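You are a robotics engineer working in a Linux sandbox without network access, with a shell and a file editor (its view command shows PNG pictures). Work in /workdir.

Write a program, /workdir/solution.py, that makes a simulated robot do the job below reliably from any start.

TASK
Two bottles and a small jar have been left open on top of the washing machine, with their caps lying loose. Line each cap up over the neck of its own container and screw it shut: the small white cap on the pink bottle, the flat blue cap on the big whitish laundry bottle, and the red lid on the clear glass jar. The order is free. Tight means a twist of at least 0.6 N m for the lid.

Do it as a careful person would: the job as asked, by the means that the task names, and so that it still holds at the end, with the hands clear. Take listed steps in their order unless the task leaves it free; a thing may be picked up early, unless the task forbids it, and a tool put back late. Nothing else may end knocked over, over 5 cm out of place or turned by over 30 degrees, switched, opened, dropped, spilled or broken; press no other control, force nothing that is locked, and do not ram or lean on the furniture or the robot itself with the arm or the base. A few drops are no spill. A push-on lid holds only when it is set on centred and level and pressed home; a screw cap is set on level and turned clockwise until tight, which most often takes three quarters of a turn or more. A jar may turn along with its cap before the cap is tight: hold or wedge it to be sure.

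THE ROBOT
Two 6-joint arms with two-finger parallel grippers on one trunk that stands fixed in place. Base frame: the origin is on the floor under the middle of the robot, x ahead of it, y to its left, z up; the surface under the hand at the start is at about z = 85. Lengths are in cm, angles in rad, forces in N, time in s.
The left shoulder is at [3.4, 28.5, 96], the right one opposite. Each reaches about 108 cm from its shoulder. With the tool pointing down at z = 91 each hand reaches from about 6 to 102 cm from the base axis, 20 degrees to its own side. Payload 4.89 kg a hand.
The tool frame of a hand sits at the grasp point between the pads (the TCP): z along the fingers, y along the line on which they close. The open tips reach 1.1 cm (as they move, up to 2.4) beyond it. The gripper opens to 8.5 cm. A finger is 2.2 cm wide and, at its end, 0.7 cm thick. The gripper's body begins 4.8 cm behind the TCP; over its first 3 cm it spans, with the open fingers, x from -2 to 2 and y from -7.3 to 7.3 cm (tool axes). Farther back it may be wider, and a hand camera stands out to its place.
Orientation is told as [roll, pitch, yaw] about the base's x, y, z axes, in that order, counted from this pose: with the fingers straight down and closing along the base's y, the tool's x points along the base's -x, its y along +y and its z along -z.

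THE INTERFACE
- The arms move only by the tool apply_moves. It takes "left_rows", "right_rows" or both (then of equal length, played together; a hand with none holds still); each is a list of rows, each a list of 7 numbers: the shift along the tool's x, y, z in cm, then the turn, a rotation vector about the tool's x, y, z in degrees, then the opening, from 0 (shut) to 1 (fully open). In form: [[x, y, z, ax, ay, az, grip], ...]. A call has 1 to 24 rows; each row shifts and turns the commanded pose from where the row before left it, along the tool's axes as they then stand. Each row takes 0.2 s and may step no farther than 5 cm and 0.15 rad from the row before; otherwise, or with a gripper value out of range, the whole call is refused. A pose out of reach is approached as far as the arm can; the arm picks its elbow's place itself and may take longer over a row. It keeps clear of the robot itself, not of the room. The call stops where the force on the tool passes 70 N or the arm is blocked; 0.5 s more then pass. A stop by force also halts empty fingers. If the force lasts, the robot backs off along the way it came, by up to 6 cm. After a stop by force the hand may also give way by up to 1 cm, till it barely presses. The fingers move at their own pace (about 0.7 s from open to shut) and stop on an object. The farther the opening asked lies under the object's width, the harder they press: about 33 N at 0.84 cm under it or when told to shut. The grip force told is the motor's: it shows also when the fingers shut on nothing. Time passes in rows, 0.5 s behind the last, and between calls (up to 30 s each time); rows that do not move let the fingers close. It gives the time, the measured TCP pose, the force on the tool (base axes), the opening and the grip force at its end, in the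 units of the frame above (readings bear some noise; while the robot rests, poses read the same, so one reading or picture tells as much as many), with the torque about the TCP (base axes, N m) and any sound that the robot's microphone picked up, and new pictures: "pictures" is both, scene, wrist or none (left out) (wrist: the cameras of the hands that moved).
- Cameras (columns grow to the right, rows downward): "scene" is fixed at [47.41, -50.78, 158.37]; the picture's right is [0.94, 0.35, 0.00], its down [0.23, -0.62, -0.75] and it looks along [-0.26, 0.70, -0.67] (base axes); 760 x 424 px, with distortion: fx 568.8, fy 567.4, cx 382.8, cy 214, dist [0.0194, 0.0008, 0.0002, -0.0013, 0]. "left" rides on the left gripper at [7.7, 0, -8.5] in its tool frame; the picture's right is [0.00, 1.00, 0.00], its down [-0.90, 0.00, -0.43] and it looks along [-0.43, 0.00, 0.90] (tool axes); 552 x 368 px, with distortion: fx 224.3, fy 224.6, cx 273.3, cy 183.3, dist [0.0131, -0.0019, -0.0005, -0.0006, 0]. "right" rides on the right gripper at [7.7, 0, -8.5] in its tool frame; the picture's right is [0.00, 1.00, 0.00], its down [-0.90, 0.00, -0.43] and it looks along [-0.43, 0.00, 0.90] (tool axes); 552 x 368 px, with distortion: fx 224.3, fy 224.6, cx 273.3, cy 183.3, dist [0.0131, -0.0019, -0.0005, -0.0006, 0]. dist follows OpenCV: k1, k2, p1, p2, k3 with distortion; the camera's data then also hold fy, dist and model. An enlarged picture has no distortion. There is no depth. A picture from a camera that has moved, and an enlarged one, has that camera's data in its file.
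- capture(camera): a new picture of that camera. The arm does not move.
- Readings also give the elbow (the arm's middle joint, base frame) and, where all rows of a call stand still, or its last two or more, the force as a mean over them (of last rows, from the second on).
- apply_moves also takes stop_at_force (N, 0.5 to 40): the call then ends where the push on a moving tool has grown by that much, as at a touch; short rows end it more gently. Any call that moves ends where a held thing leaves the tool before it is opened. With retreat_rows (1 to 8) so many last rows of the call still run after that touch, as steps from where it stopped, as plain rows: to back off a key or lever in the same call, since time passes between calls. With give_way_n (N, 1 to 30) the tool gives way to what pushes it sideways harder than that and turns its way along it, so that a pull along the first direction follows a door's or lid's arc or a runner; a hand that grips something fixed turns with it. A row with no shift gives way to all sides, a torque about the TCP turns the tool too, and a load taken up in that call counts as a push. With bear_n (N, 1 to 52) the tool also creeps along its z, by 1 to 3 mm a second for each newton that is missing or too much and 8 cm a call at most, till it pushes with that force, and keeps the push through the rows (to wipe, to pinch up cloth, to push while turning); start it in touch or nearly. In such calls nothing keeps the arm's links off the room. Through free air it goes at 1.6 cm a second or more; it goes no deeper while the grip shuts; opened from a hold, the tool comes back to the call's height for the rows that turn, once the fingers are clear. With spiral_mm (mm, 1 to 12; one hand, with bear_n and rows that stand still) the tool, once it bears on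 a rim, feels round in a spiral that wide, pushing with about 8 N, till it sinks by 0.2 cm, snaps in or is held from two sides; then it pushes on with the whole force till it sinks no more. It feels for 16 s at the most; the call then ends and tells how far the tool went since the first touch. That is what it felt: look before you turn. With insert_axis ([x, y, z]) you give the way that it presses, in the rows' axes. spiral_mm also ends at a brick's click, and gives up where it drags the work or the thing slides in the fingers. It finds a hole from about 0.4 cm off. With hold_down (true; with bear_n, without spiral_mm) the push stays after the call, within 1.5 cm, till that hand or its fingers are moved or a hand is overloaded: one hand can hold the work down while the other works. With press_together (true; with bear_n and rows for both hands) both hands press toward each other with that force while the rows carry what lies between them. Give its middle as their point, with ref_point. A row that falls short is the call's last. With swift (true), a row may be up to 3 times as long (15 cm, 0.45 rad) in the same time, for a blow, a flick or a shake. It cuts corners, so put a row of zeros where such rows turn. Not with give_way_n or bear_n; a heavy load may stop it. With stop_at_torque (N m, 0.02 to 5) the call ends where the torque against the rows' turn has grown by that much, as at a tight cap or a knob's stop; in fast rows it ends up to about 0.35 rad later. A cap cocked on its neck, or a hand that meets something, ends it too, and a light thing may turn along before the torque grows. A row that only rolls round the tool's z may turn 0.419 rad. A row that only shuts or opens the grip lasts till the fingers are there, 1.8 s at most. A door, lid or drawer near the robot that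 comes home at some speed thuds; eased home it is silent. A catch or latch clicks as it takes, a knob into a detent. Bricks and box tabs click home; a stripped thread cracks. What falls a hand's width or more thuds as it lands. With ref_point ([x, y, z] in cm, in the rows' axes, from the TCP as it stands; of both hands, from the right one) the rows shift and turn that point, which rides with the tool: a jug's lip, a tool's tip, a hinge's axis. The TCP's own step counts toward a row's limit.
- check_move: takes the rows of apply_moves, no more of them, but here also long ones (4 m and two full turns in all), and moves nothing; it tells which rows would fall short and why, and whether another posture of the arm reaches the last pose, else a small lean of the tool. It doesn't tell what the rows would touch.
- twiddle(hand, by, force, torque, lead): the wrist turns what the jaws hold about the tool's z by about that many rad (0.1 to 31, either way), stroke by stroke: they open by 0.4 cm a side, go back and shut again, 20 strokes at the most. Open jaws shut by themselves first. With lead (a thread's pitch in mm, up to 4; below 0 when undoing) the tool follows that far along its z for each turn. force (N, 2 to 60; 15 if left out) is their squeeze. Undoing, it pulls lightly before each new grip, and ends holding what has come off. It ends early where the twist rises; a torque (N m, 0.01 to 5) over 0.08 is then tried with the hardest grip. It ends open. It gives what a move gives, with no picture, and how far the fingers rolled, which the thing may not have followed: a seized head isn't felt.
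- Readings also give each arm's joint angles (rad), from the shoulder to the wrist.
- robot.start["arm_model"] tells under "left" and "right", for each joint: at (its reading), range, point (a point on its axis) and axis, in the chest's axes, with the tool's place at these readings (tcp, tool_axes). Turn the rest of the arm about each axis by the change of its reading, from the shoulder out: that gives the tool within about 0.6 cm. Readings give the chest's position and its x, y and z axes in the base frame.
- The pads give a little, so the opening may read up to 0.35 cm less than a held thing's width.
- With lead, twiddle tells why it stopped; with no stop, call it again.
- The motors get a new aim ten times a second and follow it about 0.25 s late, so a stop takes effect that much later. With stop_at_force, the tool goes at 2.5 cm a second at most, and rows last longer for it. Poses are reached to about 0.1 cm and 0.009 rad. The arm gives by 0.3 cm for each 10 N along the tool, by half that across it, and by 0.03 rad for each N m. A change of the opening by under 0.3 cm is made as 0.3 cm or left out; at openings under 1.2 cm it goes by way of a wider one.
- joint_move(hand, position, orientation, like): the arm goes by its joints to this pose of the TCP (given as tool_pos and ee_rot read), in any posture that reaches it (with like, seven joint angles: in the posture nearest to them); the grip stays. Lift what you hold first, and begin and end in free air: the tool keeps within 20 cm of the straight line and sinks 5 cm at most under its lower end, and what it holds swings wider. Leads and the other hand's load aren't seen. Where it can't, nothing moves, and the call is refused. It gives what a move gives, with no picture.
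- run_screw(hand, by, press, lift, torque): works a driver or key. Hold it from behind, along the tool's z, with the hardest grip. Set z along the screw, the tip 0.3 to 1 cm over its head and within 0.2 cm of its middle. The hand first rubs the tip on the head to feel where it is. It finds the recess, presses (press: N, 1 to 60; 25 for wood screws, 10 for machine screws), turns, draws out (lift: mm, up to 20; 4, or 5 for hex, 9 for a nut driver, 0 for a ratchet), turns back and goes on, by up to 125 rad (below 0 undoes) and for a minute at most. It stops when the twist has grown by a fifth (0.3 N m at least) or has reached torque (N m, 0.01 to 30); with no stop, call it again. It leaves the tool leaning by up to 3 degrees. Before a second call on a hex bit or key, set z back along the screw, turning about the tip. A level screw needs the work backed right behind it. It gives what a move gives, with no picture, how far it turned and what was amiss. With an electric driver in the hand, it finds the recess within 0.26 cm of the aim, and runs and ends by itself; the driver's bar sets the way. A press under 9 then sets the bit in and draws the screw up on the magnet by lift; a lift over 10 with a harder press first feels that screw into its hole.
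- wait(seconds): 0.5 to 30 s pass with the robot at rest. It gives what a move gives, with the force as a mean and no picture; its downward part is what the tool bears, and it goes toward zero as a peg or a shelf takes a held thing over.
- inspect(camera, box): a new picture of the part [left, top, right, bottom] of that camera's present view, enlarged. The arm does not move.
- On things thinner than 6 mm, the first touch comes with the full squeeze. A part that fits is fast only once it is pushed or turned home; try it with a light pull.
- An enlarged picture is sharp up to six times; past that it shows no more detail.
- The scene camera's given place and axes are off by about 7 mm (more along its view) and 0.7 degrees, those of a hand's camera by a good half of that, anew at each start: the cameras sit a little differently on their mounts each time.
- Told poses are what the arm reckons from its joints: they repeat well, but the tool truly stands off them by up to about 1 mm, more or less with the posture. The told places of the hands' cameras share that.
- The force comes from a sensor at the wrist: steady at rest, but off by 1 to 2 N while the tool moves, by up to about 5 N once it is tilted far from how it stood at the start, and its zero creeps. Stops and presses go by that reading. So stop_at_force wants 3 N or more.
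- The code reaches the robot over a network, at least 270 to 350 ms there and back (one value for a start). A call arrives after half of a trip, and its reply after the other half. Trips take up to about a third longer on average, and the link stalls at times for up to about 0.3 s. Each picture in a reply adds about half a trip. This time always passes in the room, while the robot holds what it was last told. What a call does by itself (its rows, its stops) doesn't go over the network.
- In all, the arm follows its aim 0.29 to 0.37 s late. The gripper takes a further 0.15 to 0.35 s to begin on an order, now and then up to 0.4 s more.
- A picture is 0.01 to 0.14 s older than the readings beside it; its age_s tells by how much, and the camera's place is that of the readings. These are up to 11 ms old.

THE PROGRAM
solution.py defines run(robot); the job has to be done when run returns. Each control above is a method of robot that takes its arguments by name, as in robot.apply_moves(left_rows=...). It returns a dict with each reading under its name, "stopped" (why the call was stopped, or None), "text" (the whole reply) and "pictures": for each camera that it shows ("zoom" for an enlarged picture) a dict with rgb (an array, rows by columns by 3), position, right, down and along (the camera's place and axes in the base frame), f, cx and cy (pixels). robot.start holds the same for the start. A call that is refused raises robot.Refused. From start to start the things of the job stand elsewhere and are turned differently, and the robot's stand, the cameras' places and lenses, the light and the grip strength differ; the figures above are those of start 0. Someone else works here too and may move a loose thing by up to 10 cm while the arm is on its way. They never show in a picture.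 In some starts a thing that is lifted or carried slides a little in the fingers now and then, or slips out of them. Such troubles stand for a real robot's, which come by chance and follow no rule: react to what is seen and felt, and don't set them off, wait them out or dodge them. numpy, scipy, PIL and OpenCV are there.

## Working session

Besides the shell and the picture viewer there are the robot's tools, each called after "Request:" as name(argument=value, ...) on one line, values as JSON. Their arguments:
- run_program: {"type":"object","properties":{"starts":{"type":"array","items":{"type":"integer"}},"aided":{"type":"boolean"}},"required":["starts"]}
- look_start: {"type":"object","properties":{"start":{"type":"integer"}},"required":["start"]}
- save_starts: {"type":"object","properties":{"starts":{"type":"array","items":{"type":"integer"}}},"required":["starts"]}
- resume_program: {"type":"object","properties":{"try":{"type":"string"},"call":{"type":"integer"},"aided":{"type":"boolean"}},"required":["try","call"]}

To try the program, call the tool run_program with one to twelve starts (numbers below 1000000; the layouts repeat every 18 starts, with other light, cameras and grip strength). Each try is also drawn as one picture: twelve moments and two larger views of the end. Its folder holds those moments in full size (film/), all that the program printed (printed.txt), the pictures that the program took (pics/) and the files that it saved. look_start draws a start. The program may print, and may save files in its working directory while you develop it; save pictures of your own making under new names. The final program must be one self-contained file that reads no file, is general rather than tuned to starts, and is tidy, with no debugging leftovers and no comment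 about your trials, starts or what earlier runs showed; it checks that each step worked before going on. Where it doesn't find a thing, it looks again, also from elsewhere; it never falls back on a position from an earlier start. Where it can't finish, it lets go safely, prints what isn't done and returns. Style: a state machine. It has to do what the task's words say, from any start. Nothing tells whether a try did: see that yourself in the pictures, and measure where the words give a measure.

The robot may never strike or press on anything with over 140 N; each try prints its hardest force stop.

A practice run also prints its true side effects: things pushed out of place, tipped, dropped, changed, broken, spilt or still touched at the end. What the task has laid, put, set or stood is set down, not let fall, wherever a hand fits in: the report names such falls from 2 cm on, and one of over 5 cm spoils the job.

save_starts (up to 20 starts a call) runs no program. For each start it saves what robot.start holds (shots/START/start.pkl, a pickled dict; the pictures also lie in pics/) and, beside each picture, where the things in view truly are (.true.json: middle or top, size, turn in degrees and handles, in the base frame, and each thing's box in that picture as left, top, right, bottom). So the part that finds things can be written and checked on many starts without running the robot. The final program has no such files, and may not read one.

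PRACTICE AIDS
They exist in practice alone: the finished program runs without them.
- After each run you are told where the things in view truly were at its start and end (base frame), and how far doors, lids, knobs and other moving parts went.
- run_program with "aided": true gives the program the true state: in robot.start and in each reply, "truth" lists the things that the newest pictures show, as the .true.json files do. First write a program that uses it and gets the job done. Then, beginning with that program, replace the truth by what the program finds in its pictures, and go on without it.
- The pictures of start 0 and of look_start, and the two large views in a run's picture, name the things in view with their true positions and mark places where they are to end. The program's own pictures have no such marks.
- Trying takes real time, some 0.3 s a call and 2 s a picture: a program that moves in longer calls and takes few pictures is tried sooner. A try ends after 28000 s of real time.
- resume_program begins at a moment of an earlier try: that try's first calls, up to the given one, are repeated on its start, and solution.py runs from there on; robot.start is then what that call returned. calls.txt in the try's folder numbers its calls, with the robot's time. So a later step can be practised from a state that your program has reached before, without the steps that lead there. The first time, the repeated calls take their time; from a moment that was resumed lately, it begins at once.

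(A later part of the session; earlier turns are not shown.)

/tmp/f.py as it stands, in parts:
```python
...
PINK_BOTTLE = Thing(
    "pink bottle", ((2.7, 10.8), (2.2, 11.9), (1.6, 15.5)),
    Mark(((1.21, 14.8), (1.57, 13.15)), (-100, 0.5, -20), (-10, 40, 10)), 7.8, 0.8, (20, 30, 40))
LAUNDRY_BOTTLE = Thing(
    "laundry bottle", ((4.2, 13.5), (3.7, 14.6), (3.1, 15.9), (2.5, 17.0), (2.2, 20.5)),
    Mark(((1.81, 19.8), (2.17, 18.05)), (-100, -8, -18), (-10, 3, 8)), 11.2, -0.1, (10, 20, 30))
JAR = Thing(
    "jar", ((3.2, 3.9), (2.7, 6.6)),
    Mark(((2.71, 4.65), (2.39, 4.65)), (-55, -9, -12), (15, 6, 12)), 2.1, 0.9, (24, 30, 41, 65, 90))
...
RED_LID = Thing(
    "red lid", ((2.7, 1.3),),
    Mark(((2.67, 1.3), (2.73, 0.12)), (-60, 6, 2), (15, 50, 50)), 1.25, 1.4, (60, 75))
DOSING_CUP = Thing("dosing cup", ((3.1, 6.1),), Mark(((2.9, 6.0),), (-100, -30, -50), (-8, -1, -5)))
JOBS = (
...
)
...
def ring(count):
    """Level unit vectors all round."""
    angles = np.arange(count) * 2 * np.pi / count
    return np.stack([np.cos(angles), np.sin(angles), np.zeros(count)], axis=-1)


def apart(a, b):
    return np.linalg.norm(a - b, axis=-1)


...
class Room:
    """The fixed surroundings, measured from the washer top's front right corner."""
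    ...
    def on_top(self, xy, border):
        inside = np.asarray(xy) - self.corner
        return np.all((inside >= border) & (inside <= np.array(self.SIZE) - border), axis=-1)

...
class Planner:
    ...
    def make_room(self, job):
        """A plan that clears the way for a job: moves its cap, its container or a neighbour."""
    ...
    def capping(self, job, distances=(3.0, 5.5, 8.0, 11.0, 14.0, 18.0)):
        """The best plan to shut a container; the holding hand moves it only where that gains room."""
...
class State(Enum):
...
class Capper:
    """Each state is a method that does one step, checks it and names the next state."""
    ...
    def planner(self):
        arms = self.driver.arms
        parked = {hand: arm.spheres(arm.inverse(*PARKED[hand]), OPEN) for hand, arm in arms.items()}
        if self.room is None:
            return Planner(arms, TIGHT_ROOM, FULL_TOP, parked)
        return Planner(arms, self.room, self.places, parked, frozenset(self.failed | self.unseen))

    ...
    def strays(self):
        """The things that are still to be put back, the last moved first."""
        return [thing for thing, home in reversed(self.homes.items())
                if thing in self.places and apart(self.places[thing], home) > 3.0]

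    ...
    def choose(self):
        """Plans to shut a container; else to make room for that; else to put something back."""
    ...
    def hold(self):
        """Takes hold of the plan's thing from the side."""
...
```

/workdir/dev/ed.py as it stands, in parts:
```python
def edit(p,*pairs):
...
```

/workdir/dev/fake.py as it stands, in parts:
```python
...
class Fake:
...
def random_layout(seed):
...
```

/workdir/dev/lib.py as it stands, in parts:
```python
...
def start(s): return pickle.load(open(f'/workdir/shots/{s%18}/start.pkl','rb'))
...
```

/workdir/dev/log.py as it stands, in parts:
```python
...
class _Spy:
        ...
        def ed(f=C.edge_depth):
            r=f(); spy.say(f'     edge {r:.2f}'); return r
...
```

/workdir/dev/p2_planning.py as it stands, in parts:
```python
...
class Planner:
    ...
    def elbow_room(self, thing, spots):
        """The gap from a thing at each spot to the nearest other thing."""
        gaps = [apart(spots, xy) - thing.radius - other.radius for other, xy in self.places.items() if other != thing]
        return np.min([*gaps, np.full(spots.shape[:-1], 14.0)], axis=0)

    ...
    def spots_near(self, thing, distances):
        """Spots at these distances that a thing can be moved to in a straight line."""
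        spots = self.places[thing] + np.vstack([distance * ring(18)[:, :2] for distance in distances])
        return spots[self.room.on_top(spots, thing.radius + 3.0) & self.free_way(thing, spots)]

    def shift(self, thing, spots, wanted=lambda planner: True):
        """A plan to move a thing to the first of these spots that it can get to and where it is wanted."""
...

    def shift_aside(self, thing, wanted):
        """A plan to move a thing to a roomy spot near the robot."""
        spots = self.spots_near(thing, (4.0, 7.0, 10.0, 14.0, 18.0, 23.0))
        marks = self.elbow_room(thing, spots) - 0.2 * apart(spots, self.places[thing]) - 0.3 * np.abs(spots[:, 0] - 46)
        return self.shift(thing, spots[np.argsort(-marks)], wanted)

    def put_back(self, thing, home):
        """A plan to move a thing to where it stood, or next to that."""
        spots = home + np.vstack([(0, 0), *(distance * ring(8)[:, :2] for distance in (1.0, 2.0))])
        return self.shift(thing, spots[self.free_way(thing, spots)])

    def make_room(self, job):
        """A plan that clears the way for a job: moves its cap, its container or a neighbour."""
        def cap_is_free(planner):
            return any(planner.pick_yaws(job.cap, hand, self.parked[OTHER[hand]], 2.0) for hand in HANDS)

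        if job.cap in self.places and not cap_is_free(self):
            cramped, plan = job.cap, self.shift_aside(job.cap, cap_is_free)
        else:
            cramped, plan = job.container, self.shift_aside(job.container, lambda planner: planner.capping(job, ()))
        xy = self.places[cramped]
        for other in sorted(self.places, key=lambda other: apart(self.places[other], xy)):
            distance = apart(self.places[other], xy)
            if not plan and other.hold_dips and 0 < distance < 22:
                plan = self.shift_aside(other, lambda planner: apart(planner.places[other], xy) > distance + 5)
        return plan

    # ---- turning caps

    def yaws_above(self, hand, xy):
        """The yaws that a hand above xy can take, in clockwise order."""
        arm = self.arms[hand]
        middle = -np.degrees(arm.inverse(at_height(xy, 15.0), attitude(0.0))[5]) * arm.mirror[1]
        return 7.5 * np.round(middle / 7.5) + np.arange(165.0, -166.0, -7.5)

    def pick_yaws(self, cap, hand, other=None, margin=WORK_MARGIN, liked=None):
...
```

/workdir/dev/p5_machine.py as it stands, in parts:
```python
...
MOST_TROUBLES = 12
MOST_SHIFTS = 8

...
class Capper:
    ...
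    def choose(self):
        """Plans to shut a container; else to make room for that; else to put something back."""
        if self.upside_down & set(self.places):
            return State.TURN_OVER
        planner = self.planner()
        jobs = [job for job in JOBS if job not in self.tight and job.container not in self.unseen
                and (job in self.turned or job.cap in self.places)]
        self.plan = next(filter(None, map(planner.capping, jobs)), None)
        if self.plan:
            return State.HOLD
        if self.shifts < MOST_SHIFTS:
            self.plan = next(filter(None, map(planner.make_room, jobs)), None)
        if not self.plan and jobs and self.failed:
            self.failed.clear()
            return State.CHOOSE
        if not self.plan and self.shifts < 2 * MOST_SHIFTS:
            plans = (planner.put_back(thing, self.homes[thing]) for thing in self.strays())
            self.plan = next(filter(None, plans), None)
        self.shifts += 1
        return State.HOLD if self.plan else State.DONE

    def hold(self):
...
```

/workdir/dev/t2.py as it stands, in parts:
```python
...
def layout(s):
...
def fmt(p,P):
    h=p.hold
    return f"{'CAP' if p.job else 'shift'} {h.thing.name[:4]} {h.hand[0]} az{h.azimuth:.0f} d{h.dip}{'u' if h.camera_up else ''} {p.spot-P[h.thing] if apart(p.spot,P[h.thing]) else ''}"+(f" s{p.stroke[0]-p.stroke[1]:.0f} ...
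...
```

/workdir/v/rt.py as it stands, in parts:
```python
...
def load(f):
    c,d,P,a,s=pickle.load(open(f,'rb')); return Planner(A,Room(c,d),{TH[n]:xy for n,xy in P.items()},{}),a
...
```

```bash
cd /workdir; cat dev/p1_geometry.py; cat dev/fake.py dev/both.sh dev/build.sh dev/j1.py dev/j2.py dev/ed.py
```

```text
"""Screws three loose caps onto their containers on top of the washing machine.

For each container one hand holds it from the side while the other sets the cap
on from above and turns it until the wrist feels that it is tight.  A thing that
stands too cramped for this is first moved aside, and is put back afterwards.
Everything is found in the hand cameras' pictures, and every move is checked
beforehand against a model of the arms, the room and the things on the top.

Lengths are in cm, forces in N, torques in N m; places are in the base frame.
"""
import functools
import itertools
from dataclasses import dataclass, replace
from enum import Enum, auto

import cv2
import numpy as np
from scipy.optimize import least_squares
from scipy.spatial.distance import cdist
from scipy.spatial.transform import Rotation

# ------------------------------------------------------------------ the things

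HANDS = ("left", "right")
OTHER = {"left": "right", "right": "left"}
OPEN = 8.5
UP = np.array([0.0, 0.0, 1.0])
TOP_Z = 85.0


@dataclass(frozen=True)
class Mark:
    """How a thing shows from above."""
    circles: tuple   # level circles on it as (radius, height), the plainest first
    least: tuple     # bounds of the Lab colour inside the first, counted from white
    most: tuple

    @property
    def height(self):
        return self.circles[0][1]

    @property
    def radii(self):
        return np.array([radius for radius, _ in self.circles])

    def raised(self, rise):
        return replace(self, circles=tuple((radius, height + rise) for radius, height in self.circles))


@dataclass(frozen=True)
class Thing:
    """An upright round thing."""
    name: str
    outline: tuple            # a stack of (radius, height of the upper end)
    mark: Mark
    hold_height: float = 0.0  # where holding pads cross its axis
    hold_ahead: float = 0.0   # how far beyond the holding hand's TCP that is
    hold_dips: tuple = ()     # degrees by which holding fingers may point down

    @property
    def radius(self):
        return self.outline[0][0]

    @property
    def height(self):
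        return self.outline[-1][1]


@dataclass(frozen=True)
class Job:
    container: Thing
    cap: Thing
    rim: float           # height of the neck's rim
    full_twist: float    # a cap resists by this much only at the very end of its thread
    least_twist: float   # enough where the fingers slip on the cap before that


PINK_BOTTLE = Thing(
    "pink bottle", ((2.7, 10.8), (2.2, 11.9), (1.6, 15.5)),
    Mark(((1.21, 14.8), (1.57, 13.15)), (-100, 0.5, -20), (-10, 40, 10)), 7.8, 0.8, (20, 30, 40))
LAUNDRY_BOTTLE = Thing(
    "laundry bottle", ((4.2, 13.5), (3.7, 14.6), (3.1, 15.9), (2.5, 17.0), (2.2, 20.5)),
    Mark(((1.81, 19.8), (2.17, 18.05)), (-100, -8, -18), (-10, 3, 8)), 11.2, -0.1, (10, 20, 30))
JAR = Thing(
    "jar", ((3.2, 3.9), (2.7, 6.6)),
    Mark(((2.71, 4.65), (2.39, 4.65)), (-55, -9, -12), (15, 6, 12)), 2.1, 0.9, (24, 30, 41, 65, 90))
WHITE_CAP = Thing(
    "white cap", ((1.6, 1.6),),
    Mark(((1.55, 1.55), (1.6, 0.2)), (-45, -4, -14), (60, 6, 16)), 1.35, 1.6, (60, 75))
BLUE_CAP = Thing(
    "blue cap", ((2.2, 1.6),),
    Mark(((2.15, 1.5), (2.22, 0.12)), (-60, -30, -50), (15, -2, -5)), 1.35, 1.45, (60, 75))
RED_LID = Thing(
    "red lid", ((2.7, 1.3),),
    Mark(((2.67, 1.3), (2.73, 0.12)), (-60, 6, 2), (15, 50, 50)), 1.25, 1.4, (60, 75))
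DOSING_CUP = Thing("dosing cup", ((3.1, 6.1),), Mark(((2.9, 6.0),), (-100, -30, -50), (-8, -1, -5)))

JOBS = (
    Job(LAUNDRY_BOTTLE, BLUE_CAP, 19.8, 1.25, 0.65),
    Job(PINK_BOTTLE, WHITE_CAP, 14.8, 0.65, 0.45),
    Job(JAR, RED_LID, 6.0, 0.75, 0.65),
)

# -------------------------------------------------------------------- geometry

FINGERS_DOWN = np.diag([-1.0, 1.0, -1.0])
CAMERA_PLACE = np.array([7.7, 0.0, -8.5])   # of a hand camera, in the tool frame


def turn(axis, degrees):
    return Rotation.from_euler(axis, degrees, degrees=True).as_matrix()


def attitude(azimuth, dip=90.0, camera_up=False):
    """Tool axes for fingers that point toward an azimuth and dip below the level."""
    axes = turn("z", azimuth) @ turn("y", dip - 90.0) @ FINGERS_DOWN
    return axes @ np.diag([-1.0, -1.0, 1.0]) if camera_up else axes


def at_height(xy, height):
    return np.array([xy[0], xy[1], TOP_Z + height])


def unit(vector):
    return vector / np.linalg.norm(vector, axis=-1, keepdims=True)


def dot(a, b):
    return np.sum(a * b, axis=-1)


def ring(count):
    """Level unit vectors all round."""
    angles = np.arange(count) * 2 * np.pi / count
    return np.stack([np.cos(angles), np.sin(angles), np.zeros(count)], axis=-1)


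def apart(a, b):
    return np.linalg.norm(a - b, axis=-1)


def tip_reach(width):
    """How far the finger tips reach beyond the TCP at this opening."""
    return np.sqrt(33.05 - (width / 2 - 0.55) ** 2) - 3.3


def hand_spheres(width):
    """The gripper with its camera as rows of x, y, z, radius in the tool frame."""
    half, tip = width / 2, tip_reach(width)
    knuckle = np.array([half + 0.85, tip - 4.4])
    heel = np.array([min(half + 2.7, 6.7), tip - 5.0])
    hinge = np.array([6.1 + 0.06 * width, -7.0 - 0.2 * width])
    rows = []
    for side in (-1, 1):
        for x in (-0.6, 0.6):
            rows.append((x, side * (half + 0.4), tip - 0.5, 0.55))
            rows += [(x, side * (half + 0.7), tip - back, 0.75) for back in (1.4, 2.4, 3.4)]
            outer = [knuckle, *np.linspace(heel, hinge, 4)]
            rows += [(x, side * y, z, 0.85) for y, z in outer]
            inner = np.linspace(knuckle, (1.3, -7.9), 5)
            rows += [(2.1 * x, side * y, z, 0.75) for y, z in inner]
        rows += [(0, side * 1.0, -6.3, 1.7), (0, side * 2.5, -8.3, 2.0)]
        for y in (side * 0.8,):
            rows += [(-4.5, y, z, 1.15) for z in (-9.3, -11.2)]
            rows += [(x, y, z, 1.05) for x, z in ((7.3, -9.6), (8.4, -9.1), (7.9, -10.8), (9.0, -10.3))]
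    rows += [(5.5, 0, -11.4, 1.1), (0, 0, -12.3, 3.9), (0, 0, -14.8, 3.9)]
    return np.array(rows)


class Arm:
    """Closed-form kinematics of one arm; the right one is the left one mirrored."""

    JOINTS = (0, 1, 3, 4, 5, 6)
    BULGES = np.array([(0, 0, -12.3, 3.9), (8.1, 0, -9.9, 2.6), (-4.2, 0, -10.2, 2.6),
                       (0, -6.3, -8.0, 2.9), (0, 6.3, -8.0, 2.9), (0, -4.5, 0, 1.5), (0, 4.5, 0, 1.5)])
    UPPER_ARM_OFFSET = 13.8

    def __init__(self, hand, start):
        model = start["arm_model"][hand]
        point, axis = np.array(model["point"]), np.array(model["axis"])
        self.mirror = np.array([1.0, 1.0 if hand == "left" else -1.0, 1.0])
        self.base = (point[0] + start["chest position"]) * self.mirror
        self.upper = np.linalg.norm(np.cross(point[3] - point[1], axis[1]))
        self.fore = np.linalg.norm(np.cross(point[4] - point[3], axis[1]))
        self.offset = abs(dot(point[5] - point[0], axis[1]))
        self.wrist = abs(dot(point[6] - point[5], axis[5]))
        self.tool = abs(dot(np.array(model["tcp"]) - point[5], axis[6]))
        limits = np.array(model["range"])[list(self.JOINTS)]
        self.low, self.high = limits[:, 0] + 0.08, limits[:, 1] - 0.08
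        self.low[[2, 4]], self.high[[2, 4]] = (0.35, 0.3), (2.71, np.pi - 0.3)   # neither straight nor folded

    def allows(self, joints):
        """Whether the joints are in range, the wrist is well out from the shoulder and the gripper off the arm."""
        across, elbow_at, fore_end, _, centre, *_ = self._chain(joints)
        position, axes = self.forward(joints)
        bulges = (position[..., None, :] + self.BULGES[:, :3] @ np.swapaxes(axes, -1, -2)) * self.mirror
        allowed = np.all((joints >= self.low) & (joints <= self.high), axis=-1)
        allowed &= dot(centre - self.base, np.cross(across, UP)) >= 6.0
        inward = self.UPPER_ARM_OFFSET * across
        for end, other_end, least in ((fore_end, elbow_at, 6.0), (elbow_at - inward, self.base - inward, 10.0)):
            offsets, way = bulges - end[..., None, :], unit(other_end - end)[..., None, :]
            gaps = apart(offsets, np.maximum(dot(offsets, way), 0)[..., None] * way) - self.BULGES[:, 3]
            allowed &= np.all(gaps >= least, axis=-1)
        return allowed

    def inverse(self, position, axes):
        """Joint angles for tool poses; those out of reach break the joints' limits."""
        x_axis, z_axis = axes[..., 0] * self.mirror, axes[..., 2] * self.mirror
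        centre = position * self.mirror - self.tool * z_axis - self.base
        x_axis, z_axis, centre = np.broadcast_arrays(x_axis, z_axis, centre)
        span = np.maximum(np.hypot(centre[..., 0], centre[..., 1]), self.offset)
        pan = -np.arctan2(centre[..., 1], centre[..., 0]) - np.arcsin(self.offset / span)
        out, across = self._plane(pan)
        link = unit(np.cross(z_axis, across) + 1e-12)
        pitch = np.arctan2(-link[..., 2], dot(link, out))
        reach = dot(centre - self.wrist * link, out)
        rise = (centre - self.wrist * link)[..., 2]
        cosine = (reach ** 2 + rise ** 2 - self.upper ** 2 - self.fore ** 2) / (2 * self.upper * self.fore)
        elbow = np.arccos(np.clip(cosine, -1, 1))
        lift = np.arctan2(reach, rise) - np.arctan2(self.fore * np.sin(elbow), self.upper + self.fore * np.cos(elbow))
        bend = (lift + elbow - pitch - self.low[3]) % (2 * np.pi) + self.low[3]
        swing = np.arccos(np.clip(-dot(z_axis, across), -1, 1))
        roll = np.arctan2(dot(z_axis, np.cross(link, x_axis)), -dot(link, x_axis))
        return np.stack([pan, lift, elbow, bend, swing, roll], axis=-1)

    @staticmethod
    def _plane(pan):
        cos, sin, zero = np.cos(pan), np.sin(pan), np.zeros_like(pan)
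        return np.stack([cos, -sin, zero], axis=-1), np.stack([sin, cos, zero], axis=-1)

    def _chain(self, joints):
        out, across = self._plane(joints[..., 0])
        lift, elbow, bend, swing, roll = (joints[..., i, None] for i in range(1, 6))
        elbow_at = self.base + self.upper * (out * np.sin(lift) + UP * np.cos(lift))
        fore_end = elbow_at + self.fore * (out * np.sin(lift + elbow) + UP * np.cos(lift + elbow))
        link = out * np.cos(lift + elbow - bend) - UP * np.sin(lift + elbow - bend)
        z_axis = -across * np.cos(swing) - np.cross(link, across) * np.sin(swing)
        x_axis = -link * np.cos(roll) + np.cross(z_axis, link) * np.sin(roll)
        centre = fore_end - self.offset * across + self.wrist * link
        return across, elbow_at, fore_end, link, centre, x_axis, z_axis

    def forward(self, joints):
        """The TCP's place and the tool's axes."""
        *_, centre, x_axis, z_axis = self._chain(joints)
        x_axis, z_axis = x_axis * self.mirror, z_axis * self.mirror
        axes = np.stack([x_axis, np.cross(z_axis, x_axis), z_axis], axis=-1)
        return centre * self.mirror + self.tool * z_axis, axes

    def spheres(self, joints, width, load=()):
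        """Centres and radii of spheres that cover the arm, the hand and its load."""
        across, elbow_at, fore_end, link, centre, _, z_axis = self._chain(joints)
        inward = self.UPPER_ARM_OFFSET * across
        tubes = (
            (0.75 * self.base + 0.25 * elbow_at - inward, elbow_at - inward, 7.0, 6),
            (elbow_at - 14.7 * across, elbow_at - 1.0 * across, 7.2, 3),
            (elbow_at - 0.7 * across, fore_end - 0.7 * across + 0.5 * unit(fore_end - elbow_at), 6.5, 10),
            (fore_end + 1.3 * across, fore_end - self.offset * across, 4.4, 5),
            (centre - (self.wrist + 2.0) * link, centre + 1.0 * link, 4.4, 5),
            (centre - 2.0 * z_axis, centre + 7.0 * z_axis, 4.3, 4),
        )
        centres = [np.linspace(a, b, n, axis=-2) * self.mirror for a, b, _, n in tubes]
        radii = [np.full(n, radius) for *_, radius, n in tubes]
        position, axes = self.forward(joints)
        hand = np.vstack([hand_spheres(width), *load])
        centres.append(position[..., None, :] + hand[:, :3] @ np.swapaxes(axes, -1, -2))
        return np.concatenate(centres, axis=-2), np.concatenate(radii + [hand[:, 3]])


@dataclass
class Room:
    """The fixed surroundings, measured from the washer top's front right corner."""
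    corner: np.ndarray
    doubt: float = 0.0   # how far off the corner may be

    SIZE = (54.5, 59.5)
    SHELF_FRONT, SHELF_UNDERSIDE = 33.8, 42.0
    BACK_WALL, LEFT_WALL = 55.5, 74.0   # up to the plug and to the towels
    DOOR = (-51.0, 40.0)                # the open door stands behind and to the left of this
    MAST, MAST_RADIUS = (-11.0, 0.0), 4.5

    def on_top(self, xy, border):
        inside = np.asarray(xy) - self.corner
        return np.all((inside >= border) & (inside <= np.array(self.SIZE) - border), axis=-1)

    def distance(self, points):
        """To the shelf, the walls, the door and the robot's mast."""
        x, y = points[..., 0] - self.corner[0], points[..., 1] - self.corner[1]
        shelf = box_distance(self.SHELF_FRONT - x - self.doubt, TOP_Z + self.SHELF_UNDERSIDE - points[..., 2])
        door = box_distance(x - self.DOOR[0], self.DOOR[1] - y)
        walls = np.minimum(np.minimum(self.BACK_WALL - x, self.LEFT_WALL - y), door) - self.doubt
        return np.minimum(np.minimum(shelf, walls), apart(points[..., :2], self.MAST) - self.MAST_RADIUS)


def box_distance(a, b):
    """Signed distance to the quadrant where both a and b are below zero."""
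    return np.hypot(np.maximum(a, 0), np.maximum(b, 0)) + np.minimum(np.maximum(a, b), 0)


def thing_distance(points, thing, xy):
    radial = np.hypot(points[..., 0] - xy[0], points[..., 1] - xy[1])
    height = points[..., 2] - TOP_Z
    return np.min([box_distance(radial - radius, height - top) for radius, top in thing.outline], axis=0)


def is_link(radii):
    """Which of a body's spheres cover the arm rather than the hand."""
    return radii > 4.0


def top_gaps(body):
    """How far each sphere may still sink toward the top; those of a hand stand out from it a little."""
    centres, radii = body
    return centres[..., 2] - radii - TOP_Z + np.where(is_link(radii), -0.7, 0.5)


def gaps_to(body, other):
    """The gap from each sphere of a body, in any number of poses, to another body."""
    (centres, radii), (other_centres, other_radii) = body, other
    gaps = cdist(centres.reshape(-1, 3), other_centres) - other_radii
    return gaps.min(axis=1).reshape(centres.shape[:-1]) - radii


def arm_gaps(body, other):
    """The same between two arms, whose links the robot keeps farther apart than their hands."""
    return gaps_to(*((centres, np.maximum(radii, 5.7 * is_link(radii))) for centres, radii in (body, other)))


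def joined(*bodies):
    return np.vstack([centres for centres, _ in bodies]), np.hstack([radii for _, radii in bodies])
"""kinematic stand-in for the robot, to exercise planning and the state machine"""
import pickle,sys,json,time,glob,types
src=''.join(open(f'dev/{n}.py').read() for n in ('p1_geometry','p2_planning','p3_driver','p4_seeing','p5_machine'))
exec(src)
exec('NM='+open('dev/t2.py').read().split('NM=')[1].split("if __name__")[0])
np.set_printoptions(precision=1,suppress=True,linewidth=200)
class Fake:
    class Refused(Exception): pass
    def __init__(s,st,P,corner):
        s.start={k:v for k,v in st.items()}; s.P=dict(P); s.room=Room(corner); s.t=0; s.calls=0; s.pics=0
        s.pos={h:np.array(st[h+'_tool_pos']) for h in HANDS}; s.R={h:Rotation.from_euler('xyz',st[h+'_ee_rot']).as_matrix()@FINGERS_DOWN for h in HANDS}
        s.w={h:8.5 for h in HANDS}; s.held={h:None for h in HANDS}; s.z={t:0. for t in P}; s.turn={}; s.on={}
        s.arms={h:Arm(h,st) for h in HANDS}; s.worst=(9,None); s.far={t:0 for t in P}
    def reply(s,stop=None):
        r={'stopped':stop,'time':s.t,'text':''}
        for h in HANDS:
            r[h+'_tool_pos']=s.pos[h].copy(); r[h+'_ee_rot']=Rotation.from_matrix(s.R[h]@FINGERS_DOWN).as_euler('xyz'); r[h+'_grip_width']=round(s.w[h],2); r[h+'_torque']=[0,0,max(0,(s.turn.get(s.held[h],0)-250)*0.04)]; r[h+'_contact_force']=[0,0,0]
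        return r
    def apply_moves(s,left_rows=None,right_rows=None,**o):
        h='left' if left_rows else 'right'; s.calls+=1; s.t+=0.9; s.C.driver.sunk[h]=0
        for row in left_rows or right_rows:
            s.t+=0.2; d=s.R[h]@row[:3]; assert np.linalg.norm(d)<=5
            assert np.linalg.norm(row[3:6])<=(24 if row[3]==row[4]==0 else 8.6),row
            t=s.held[h]; job=next((j for j in JOBS if j.cap==t),None)
            if job and apart(s.P[t],s.P[job.container])<2 and 'stop_at_force' in o:
                seat=apart(s.P[t],s.P[job.container])<0.3; lim=job.rim+(CAP_SEATED-t.height)*seat
                if s.z[t]+d[2]<lim:
                    if seat: s.on[t]=job
                    s.pos[h]=s.pos[h]+(lim-s.z[t])*UP; s.z[t]=lim; return s.reply('the force changed')
            if job and s.z[t]+d[2]<0 and 'stop_at_force' in o:
                s.pos[h]=s.pos[h]-s.z[t]*UP; s.z[t]=0; return s.reply('the force changed')
            s.pos[h]=s.pos[h]+d; s.R[h]=s.R[h]@Rotation.from_rotvec(row[3:6],degrees=True).as_matrix()
            if t: 
                s.P[t]=s.P[t]+d[:2]; s.z[t]+=d[2]
                for c,j in s.on.items():
                    if j.container==t: s.P[c]=s.P[t]
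            if t in s.on and (row[5]==1.5 or 'stop_at_torque' in o):
                s.turn[t]=s.turn.get(t,0)+row[5]
                if (s.turn[t]-250)*0.04>o.get('stop_at_torque',9): return s.reply('the torque grew')
            if row[6]==0:
                if not t:
                    near=[q for q in s.P if apart(s.P[q],s.pos[h][:2])<2.0 and 0<s.pos[h][2]-TOP_Z-s.z[q]<q.height+1.5]
                    t=s.held[h]=max(near,key=lambda q:s.z[q]) if near else None
                s.w[h]=2*t.radius-.1 if t else 0
            else: s.held[h]=None; s.w[h]=row[6]*8.5
            j=s.arms[h].inverse(s.pos[h],s.R[h]); b=s.arms[h].spheres(j,s.w[h]); g=OTHER[h]
            skip=[q for q in s.P if apart(s.P[q],s.pos[h][:2])<9.5 and (s.z[q]>0.1 or q in s.skip()) or s.z[q]>0.1]
            gap=min(Planner(s.arms,s.room,s.P,{}).gaps(b,skip).min(),arm_gaps(b,s.arms[g].spheres(s.arms[g].inverse(s.pos[g],s.R[g]),s.w[g])).min()+0.7)
            if not s.arms[h].allows(j): gap=min(gap,0.111)
            if gap<s.worst[0]: s.worst=(round(float(gap),2),s.where())+((h,s.pos[h].round(0),int(Planner(s.arms,s.room,s.P,{}).gaps(b,skip).argmin()),round(float(Planner(s.arms,s.room,{},{}).gaps(b).min()),1),s.C.room is None,s.calls) if gap<0.5 else ())
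        return s.reply()
_route=Planner.route
def route(self,*a):
    t=time.time(); r=_route(self,*a)
    if r is None or time.time()-t>3:
        pickle.dump((self.room.corner,self.room.doubt,{t.name:xy for t,xy in self.places.items()},a,CUR[0]),open(f'v/routes/{CUR[1]}_{CUR[0]}_{time.time()%1000:.0f}_{r is not None}.pkl','wb'))
    return r
Planner.route=route; CUR=['',0]
def trial(st,P,corner,verbose=False):
    F=Fake(st,P,corner); C=F.C=Capper(F); log=[]; pr=C.driver.press
    def press(h,*a,**k):
        r=pr(h,*a,**k); C.driver.sunk[h]=0; return r
    C.driver.press=press
    F.skip=lambda:[C.plan.hold.thing,C.plan.job and C.plan.job.cap] if C.plan else []
    F.where=lambda:C.cur
    E=C.eyes; rng=np.random.default_rng(1)
    def thing_of(mark):
        for t in F.P:
            if t.mark.circles[0][0]==mark.circles[0][0] and t.mark.least==mark.least and abs(t.mark.height+F.z[t]-mark.height)<1: return t
    def visible(hand,t,mark):
        eye=E.camera(hand).position; L=np.linspace(eye,at_height(F.P[t],mark.height),40)[3:]
        skip=[q for q in F.P if apart(F.P[q],F.P[t])<.5 or F.z[q]>.5]
        return Planner(F.arms,F.room,F.P,{}).gaps((L,np.zeros(len(L))),skip,C.driver.body(OTHER[hand])).min()>(0.3*mark.radii[0] if mark.height>2 else 0)
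    def sighting(hand,mark,guess,reach):
        t=thing_of(mark)
        if t and apart(F.P[t],guess)<reach and visible(hand,t,mark): return types.SimpleNamespace(xy=F.P[t]+rng.normal(0,.03,2),ray=F.P[t].copy(),cover=1,scale=1,direction=unit(at_height(F.P[t],mark.height)-E.camera(hand).position))
    def close_up(hand,*point,span=0):
        F.pics+=1; F.t+=.6; return types.SimpleNamespace(find=lambda *a:sighting(hand,*a),find_close=lambda *a:sighting(hand,*a),shows_hollow=lambda s:False,position=E.camera(hand).position,cast=lambda ray,h:ray)
    def overview(hand):
        F.pics+=1; F.t+=.6
        return types.SimpleNamespace(hand=hand,correct=lambda e:0,seen=[t for t in F.P if E.faces(hand,at_height(F.P[t],t.mark.height+F.z[t]))])
    E.close_up=close_up; E.overview=overview; E.calibrate=lambda g:log.append('cal'+''.join(str(len(x)) for x in g))
    g=globals(); g['find_room']=lambda v:Room(corner); g['likely_places']=lambda views,mark:[F.P[thing_of(mark)]] if any(thing_of(mark) in v.seen for v in views) else []
    for stt in State:
        n=stt.name.lower()
        if hasattr(C,n):
            def wrap(f=getattr(C,n),n=n):
                C.cur=CUR[0]=n; r=f()
                if n=='choose' and C.plan: log.append(fmt(C.plan,C.places))
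                return r
            setattr(C,n,wrap)
    g['MOST_TROUBLES']=4; t=time.time(); C.run()
    return f"{len(C.tight)} t={F.t:.0f} calls={F.calls} pics={F.pics} worst={F.worst} off={max(apart(F.P[q],P[q]) for q in (JAR,PINK_BOTTLE,LAUNDRY_BOTTLE)):.1f} cpu={time.time()-t:.0f}"+(' '+' | '.join(log) if verbose or len(C.tight)<3 else ' '+log[0]+' n=%d'%(len(log)-1))
def random_layout(seed):
    rng=np.random.default_rng(seed); off=np.array([rng.choice([0,0,0,5]),rng.choice([-5,0,5])]); c=np.array([26,-18])+off
    while True:
        x=rng.uniform(30,48.5); y=rng.uniform(-6,5)
        P={DOSING_CUP:np.array([70.,-8])+off,RED_LID:np.array([max(x-1,c[0]+3),y-10]),WHITE_CAP:np.array([max(x,c[0]+4),y+3]),BLUE_CAP:np.array([max(x,c[0]+4),y+18])}
        P[LAUNDRY_BOTTLE]=rng.uniform([46,-13],[61,5]); P[JAR]=rng.uniform([43,-1],[65,21]); P[PINK_BOTTLE]=rng.uniform([43,8],[65,32])
        if seed%2:
            t=list(P)[rng.integers(1,7)]; P[t]=P[t]+rng.uniform(4,10)*ring(36)[rng.integers(36),:2]
        if all(apart(P[a],P[b])>a.radius+b.radius+(2 if min(a.height,b.height)<2 else 3) for a in P for b in P if a!=b) and all(Room(c).on_top(P[a],2) for a in P): return P,c
if __name__=='__main__':
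    for s in map(int,[a for a in sys.argv[1:] if a!='v']):
        st=pickle.load(open(f'shots/{s%18}/start.pkl','rb')); CUR[1]=s
        P,c=layout(s) if s<18 else random_layout(s)
        print(s,trial(st,P,c,'v' in sys.argv),flush=True)
#!/bin/bash
# usage: both.sh first last
cd /workdir; export OMP_NUM_THREADS=1 OPENBLAS_NUM_THREADS=1
python3 dev/fake.py $3 $(seq $1 2 $2) > v/o1.txt 2>&1 & python3 dev/fake.py $3 $(seq $(($1+1)) 2 $2) > v/o2.txt 2>&1; wait; cat v/o1.txt v/o2.txt | cut -c1-400
#!/bin/bash
cd /workdir; cat dev/p1_geometry.py dev/p2_planning.py dev/p3_driver.py dev/p4_seeing.py dev/p5_machine.py "$@" > solution.py
import sys
argv=sys.argv[1:]; sys.argv=['x']
exec(open('dev/fake.py').read().split("if __name__=='__main__'")[0])
L=int(argv[0])
for seed in map(int,argv[1:]):
    rng=np.random.default_rng(seed)
    st=pickle.load(open(f'shots/{L}/start.pkl','rb')); P,c=layout(L); CUR[1]=L
    d=rng.normal(0,0.12,2)
    P={t:xy+d+rng.normal(0,0.08,2) for t,xy in P.items()}; c=c+0.25*rng.choice([-1,0,0,1],2)
    print(L,seed,c,trial(st,P,c,True),flush=True)
import sys
argv=sys.argv[1:]; sys.argv=['x']
exec(open('dev/fake.py').read().split("if __name__=='__main__'")[0])
st=pickle.load(open(f'shots/8/start.pkl','rb')); P,c=layout(8)
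F=Fake(st,P,c); C=Capper(F); C.room=Room(c)
for jar in ((65,-1.1),(65.3,-1.1),(65.3,-1.4),(64.8,-0.8)):
  for extra in ({},{LAUNDRY_BOTTLE:(37.6,0.1),PINK_BOTTLE:(46,14)},{LAUNDRY_BOTTLE:(40.4,-0.7),PINK_BOTTLE:(46,14)},{LAUNDRY_BOTTLE:(43,-2),PINK_BOTTLE:(46,14)}):
    C.places={t:np.array(v,float) for t,v in {JAR:jar,DOSING_CUP:(70,-13),RED_LID:(41.6,-15),**extra}.items()}
    pl=C.planner()
    print(jar,list(extra.values()),[[f"{h[0]}{o.azimuth:.0f}/{o.dip}{'u'*o.camera_up}:{g:.1f}" for o,g in zip(*pl.holds(JAR,h))] for h in HANDS])
def edit(p,*pairs):
    p='/workdir/dev/'+p if '/' not in p else p
    s=open(p).read()
    for a,b in pairs:
        if isinstance(a,tuple): i=s.index(a[0]); a=s[i:s.index(a[1],i)]
        assert s.count(a)==1,(p,a,s.count(a))
        s=s.replace(a,b)
    open(p,'w').write(s)
```

```bash
cd /workdir; grep "^  t=\|   {'" runs/032_start116/log.txt | cut -c1-260 | head -70; ls runs | tail -20
```

```text
   {'laund': [53.74, -5.53], 'pink ': [63.46, 7.73], 'jar': [65.18, -1.08], 'blue ': [42.74, 13.03], 'white': [42.75, -1.99], 'red l': [41.75, -15.02], 'dosin': [70.14, -12.98]} [ 26.25 -23.  ] {'left': [-0.37, 0.36, -0.12, -0.47, -0.21, -0.09], 'right': [0.26
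  t=68 #70 cap laund r az112 dip10u [53.7 -5.5]->[51.4 -3.6] [135, -195] cpu=4
   {'laund': [53.99, -5.61], 'pink ': [63.48, 7.65], 'jar': [65.25, -1.15], 'white': [42.73, -2.03], 'red l': [41.72, -15.03], 'dosin': [70.17, -13.01]} [ 26.25 -23.  ] {'left': [-0.37, 0.36, -0.12, -0.47, -0.21, -0.09], 'right': [0.26, -0.2, -0.29, 0.0, 0.19,
  t=235 #169 cap pink  l az-45 dip30 [63.5  7.6]->[49.5  7.6] [202, -128] cpu=1
   {'laund': [54.03, -5.57], 'pink ': [63.7, 7.71], 'jar': [65.27, -1.17], 'red l': [41.73, -15.03], 'dosin': [70.2, -13.02]} [ 26.25 -23.  ] {'left': [-0.37, 0.36, -0.12, -0.47, -0.21, -0.09], 'right': [0.26, -0.2, -0.29, 0.0, 0.19, 0.08]}
  t=395 #252 shift pink  r az-60 dip30 [63.7  7.7]->[46.8 13.9] [] cpu=1
   {'laund': [54.02, -5.59], 'pink ': [46.79, 13.95], 'jar': [65.24, -1.15], 'red l': [41.74, -15.03], 'dosin': [70.38, -12.94]} [ 26.25 -23.  ] {'left': [-0.37, 0.36, -0.12, -0.47, -0.21, -0.09], 'right': [0.26, -0.2, -0.29, 0.0, 0.19, 0.08]}
  t=460 #288 shift laund r az-8 dip30 [54.  -5.6]->[47.4 -3.2] [] cpu=10
   {'laund': [47.58, -3.11], 'pink ': [46.8, 13.95], 'jar': [65.12, -1.18], 'red l': [41.71, -15.05], 'dosin': [70.15, -13.05]} [ 26.25 -23.  ] {'left': [-0.37, 0.36, -0.12, -0.47, -0.21, -0.09], 'right': [0.26, -0.2, -0.29, 0.0, 0.19, 0.08]}
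  t=525 #319 shift laund l az-38 dip30 [47.6 -3.1]->[41.  -0.7] [] cpu=8
   {'laund': [41.06, -0.52], 'pink ': [46.79, 13.92], 'jar': [65.13, -1.16], 'red l': [41.73, -15.04], 'dosin': [70.15, -13.03]} [ 26.25 -23.  ] {'left': [-0.37, 0.36, -0.12, -0.47, -0.21, -0.09], 'right': [0.26, -0.2, -0.29, 0.0, 0.19, 0.08]}
  t=598 #352 shift jar r az90 dip65u [65.1 -1.2]->[52.  -5.9] [] cpu=8
   {'laund': [41.04, -0.54], 'pink ': [46.76, 13.93], 'jar': [52.12, -5.99], 'red l': [41.74, -15.01], 'dosin': [70.39, -12.89]} [ 26.25 -23.  ] {'left': [-0.37, 0.36, -0.12, -0.47, -0.21, -0.09], 'right': [0.26, -0.2, -0.29, 0.0, 0.19, 0.08]}
  t=653 #379 cap jar l az-128 dip24u [52.1 -6. ]->[52.1 -6. ] [105, 0] cpu=1
   {'laund': [41.05, -0.52], 'pink ': [46.81, 13.93], 'jar': [52.16, -6.18], 'dosin': [70.18, -13.02]} [ 26.25 -23.  ] {'left': [-0.37, 0.36, -0.12, -0.47, -0.21, -0.09], 'right': [0.26, -0.2, -0.29, 0.0, 0.19, 0.08]}
  t=794 #455 shift jar r az90 dip65u [52.2 -6.2]->[65.1 -1.2] [] cpu=0
   {'laund': [41.05, -0.52], 'pink ': [46.79, 13.95], 'jar': [65.31, -1.12], 'dosin': [70.17, -13.03]} [ 26.25 -23.  ] {'left': [-0.37, 0.36, -0.12, -0.47, -0.21, -0.09], 'right': [0.26, -0.2, -0.29, 0.0, 0.19, 0.08]}
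  t=847 #485 shift pink  r az-52 dip40 [46.8 13.9]->[63.5  7.6] [] cpu=0
   {'laund': [41.07, -0.5], 'pink ': [63.69, 7.58], 'jar': [65.35, -1.06], 'dosin': [70.19, -12.99]} [ 26.25 -23.  ] {'left': [-0.37, 0.36, -0.12, -0.47, -0.21, -0.09], 'right': [0.26, -0.2, -0.29, 0.0, 0.19, 0.08]}
  t=915 #525 shift laund l az-45 dip30 [41.1 -0.5]->[53.7 -5.5] [] cpu=0
   {'laund': [54.0, -5.57], 'pink ': [63.62, 7.59], 'jar': [65.38, -0.99], 'dosin': [70.18, -13.02]} [ 26.25 -23.  ] {'left': [-0.37, 0.36, -0.12, -0.47, -0.21, -0.09], 'right': [0.26, -0.2, -0.29, 0.0, 0.19, 0.08]}
027_start101
027_start102
027_start103
027_start104
027_start105
028_start102
029_start102
030_start106
030_start107
030_start108
030_start109
030_start110
030_start111
031_start112
031_start113
031_start114
031_start115
031_start116
031_start117
032_start116
```

```bash
cd /workdir; cat > dev/plan_only.py <<'EOF'
"""plans only: applies each chosen plan to the places, with noise"""
import sys
argv=sys.argv[1:]; sys.argv=['x']
exec(open('dev/fake.py').read().split("if __name__=='__main__'")[0])
def play(st,P,c,seed):
    rng=np.random.default_rng(seed)
    C=Capper(Fake(st,P,c)); C.room=Room(c); C.places=dict(P); log=[]; t=time.process_time()
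    while C.choose() is State.HOLD:
        p=C.plan; th=p.hold.thing
        if p.job:
            C.tight.add(p.job); C.turned[p.job]=300.; C.places.pop(p.job.cap); log.append('CAP'+th.name[0])
        else:
            C.homes.setdefault(th,p.source); C.places[th]=p.spot+rng.normal(0,.15,2); log.append(f"{th.name[0]}({p.spot[0]:.0f},{p.spot[1]:.0f})")
        for q in C.places: C.places[q]=C.places[q]+rng.normal(0,.04,2)
    return f"{len(C.tight)} strays={len(C.strays())} n={len(log)} cpu={time.process_time()-t:.0f} "+' '.join(log)
if __name__=='__main__':
  for a in argv:
    L,seed=(list(map(int,a.split(':')))+[0])[:2]
    st=pickle.load(open(f'shots/{L%18}/start.pkl','rb')); P,c=layout(L) if L<18 else random_layout(L)
    rng=np.random.default_rng(seed)
    if seed>=100:   # one thing moved by up to 10 cm
        while True:
            Q=dict(P); t=[q for q in P if q!=DOSING_CUP][rng.integers(6)]; Q[t]=P[t]+rng.uniform(4,10)*ring(36)[rng.integers(36),:2]
            if all(apart(Q[a],Q[b])>a.radius+b.radius+1.5 for a in Q for b in Q if a!=b) and Room(c).on_top(Q[t],t.radius+1): break
        P=Q
    if seed:
        d=rng.normal(0,0.2,2); P={t:xy+d+rng.normal(0,0.15,2) for t,xy in P.items()}; c=c+0.25*rng.choice([-1,0,0,1],2)
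    print(a,play(st,P,c,seed),flush=True)
EOF
cat > dev/j3.py <<'EOF'
import sys
sys.argv=['x']
exec(open('dev/plan_only.py').read().split("if __name__=='__main__':\n  for")[0])
st=pickle.load(open(f'shots/8/start.pkl','rb')); P,c=layout(8); c=np.array([26.25,-23.])
C=Capper(Fake(st,P,c)); C.room=Room(c); job=JOBS[2]
for L in ((43,-2),(44,-3),(41,-0.7),(38,0),None):
    C.places={t:np.array(v,float) for t,v in {JAR:(65.2,-1.1),DOSING_CUP:(70.1,-13),RED_LID:(41.7,-15),PINK_BOTTLE:(46.8,13.9),LAUNDRY_BOTTLE:L}.items() if v}
    pl=C.planner(); t=time.time(); a=pl.capping(job); t1=time.time(); b=pl.make_room(job)
    print(L,a and fmt(a,C.places),'|',b and fmt(b,C.places),f'{t1-t:.1f} {time.time()-t1:.1f}',flush=True)
EOF
export OMP_NUM_THREADS=1 OPENBLAS_NUM_THREADS=1; timeout 250 python3 dev/j3.py > v/o1.txt 2>&1 & timeout 250 python3 dev/plan_only.py 8:1 8:2 8:3 8:4 8:5 > v/o2.txt 2>&1; wait; cat v/o1.txt v/o2.txt | cut -c1-300
```

```text
(43, -2) None | None 0.9 8.9
(44, -3) None | shift laun l az-30 d30 [-9.4  3.4] 0.8 9.3
(41, -0.7) None | shift jar r az90 d65u [-13.2  -4.8] 0.8 9.0
(38, 0) None | shift jar r az82 d65u [-13.2  -4.8] 0.8 5.7
None None | shift jar r az-52 d65u [-14.   0.] 0.8 3.3
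8:1 3 strays=0 n=10 cpu=39 CAPl CAPp p(46,14) l(47,-3) l(41,-0) j(52,-6) CAPj j(65,-1) l(54,-5) p(63,8)
8:2 3 strays=0 n=10 cpu=39 CAPl CAPp p(46,13) l(47,-3) l(41,-1) j(52,-6) CAPj j(65,-1) l(54,-6) p(63,7)
8:3 3 strays=0 n=10 cpu=35 CAPl CAPp p(47,13) l(47,-4) l(38,-0) j(52,-6) CAPj j(65,-2) l(54,-6) p(64,7)
8:4 3 strays=0 n=10 cpu=35 CAPl CAPp p(46,14) l(47,-3) l(37,1) j(52,-6) CAPj j(65,-1) l(53,-5) p(63,8)
8:5 3 strays=0 n=10 cpu=34 CAPl CAPp p(46,14) l(47,-3) l(37,-0) j(52,-6) CAPj j(65,-2) l(54,-6) p(63,8)
```

```bash
cd /workdir; cp dev/p2_planning.py v/p2_old.py; cp dev/p5_machine.py v/p5_old.py; python3 - <<'EOF'
exec(open('dev/ed.py').read())
edit('p2_planning.py',
(('    def shift_aside(self','    def put_back('),
'''    def roomy_spots(self, thing, away_from=None):
        """Spots that a thing can be moved to, the roomy ones near the robot first; if asked, farther from a place."""
        spots, start = self.spots_near(thing, (4.0, 7.0, 10.0, 14.0, 18.0, 23.0)), self.places[thing]
        marks = self.elbow_room(thing, spots) - 0.2 * apart(spots, start) - 0.3 * np.abs(spots[:, 0] - 46)
        if away_from is not None:
            gains = apart(spots, away_from) - apart(start, away_from)
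            spots, marks = spots[gains > 3.0], (marks + np.minimum(gains, 14.0))[gains > 3.0]
        return spots[np.argsort(-marks)]

'''),
(('        if job.cap in self.places and not cap_is_free(self):','    # ---- turning caps'),
'''        cramped, wanted = job.container, lambda planner: planner.capping(job, ())
        if job.cap in self.places and not cap_is_free(self):
            cramped, wanted = job.cap, cap_is_free
        xy, plan = self.places[cramped], self.shift(cramped, self.roomy_spots(cramped), wanted)
        for other in sorted(self.places, key=lambda other: apart(self.places[other], xy) - other.height / 2):
            if not plan and other.hold_dips and other != cramped:
                plan = self.shift(other, self.roomy_spots(other, away_from=xy))
        return plan

'''))
edit('p5_machine.py',
(('        if not self.plan and self.shifts < 2 * MOST_SHIFTS:','        return State.HOLD if self.plan'),
'''        if not self.plan and self.shifts < 2 * MOST_SHIFTS:
            self.shifts = max(self.shifts, MOST_SHIFTS)
            plans = (planner.put_back(thing, self.homes[thing]) for thing in self.strays())
            self.plan = next(filter(None, plans), None)
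        self.shifts += 1
'''),
('MOST_SHIFTS = 8','MOST_SHIFTS = 10     # to make room, and as many again to put things back'))
EOF
grep -n "shift_aside" dev/p*.py
export OMP_NUM_THREADS=1 OPENBLAS_NUM_THREADS=1; (timeout 280 python3 dev/j3.py;  timeout 230 python3 dev/plan_only.py 8:6 8:7 8:8 8:9) > v/o1.txt 2>&1 & timeout 280 python3 dev/plan_only.py 8:1 8:2 8:3 8:4 8:5 > v/o2.txt 2>&1; wait; cat v/o1.txt v/o2.txt | cut -c1-300
```

```text
(43, -2) None | shift laun l az-22 d30 [-9.4  3.4] 0.9 9.1
(44, -3) None | shift laun l az-30 d30 [-9.4  3.4] 0.8 8.5
(41, -0.7) None | shift jar r az90 d65u [-13.2  -4.8] 0.9 8.9
(38, 0) None | shift jar r az82 d65u [-13.2  -4.8] 0.8 5.5
None None | shift jar r az-52 d65u [-14.   0.] 0.8 2.9
8:6 3 strays=0 n=9 cpu=31 CAPl CAPp p(46,14) l(37,1) j(52,-5) CAPj j(65,-0) l(54,-5) p(63,8)
8:7 3 strays=0 n=7 cpu=20 CAPl CAPp p(46,14) l(37,1) CAPj l(53,-6) p(63,8)
8:8 3 strays=0 n=7 cpu=21 CAPl CAPp p(46,14) l(36,0) CAPj l(53,-6) p(63,7)
8:9 3 strays=0 n=7 cpu=20 CAPl CAPp p(46,14) l(37,1) CAPj l(54,-6) p(63,8)
8:1 3 strays=0 n=9 cpu=31 CAPl CAPp p(46,14) l(37,1) j(52,-6) CAPj j(65,-1) l(54,-5) p(63,8)
8:2 3 strays=0 n=9 cpu=31 CAPl CAPp p(46,13) l(37,1) j(52,-6) CAPj j(65,-1) l(54,-6) p(63,7)
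8:3 3 strays=0 n=9 cpu=31 CAPl CAPp p(47,13) l(37,0) j(52,-6) CAPj j(65,-2) l(54,-6) p(64,7)
8:4 3 strays=0 n=9 cpu=30 CAPl CAPp p(46,14) l(36,1) j(52,-6) CAPj j(65,-1) l(53,-5) p(63,8)
8:5 3 strays=0 n=9 cpu=30 CAPl CAPp p(46,14) l(37,0) j(52,-6) CAPj j(65,-2) l(54,-6) p(63,8)
```

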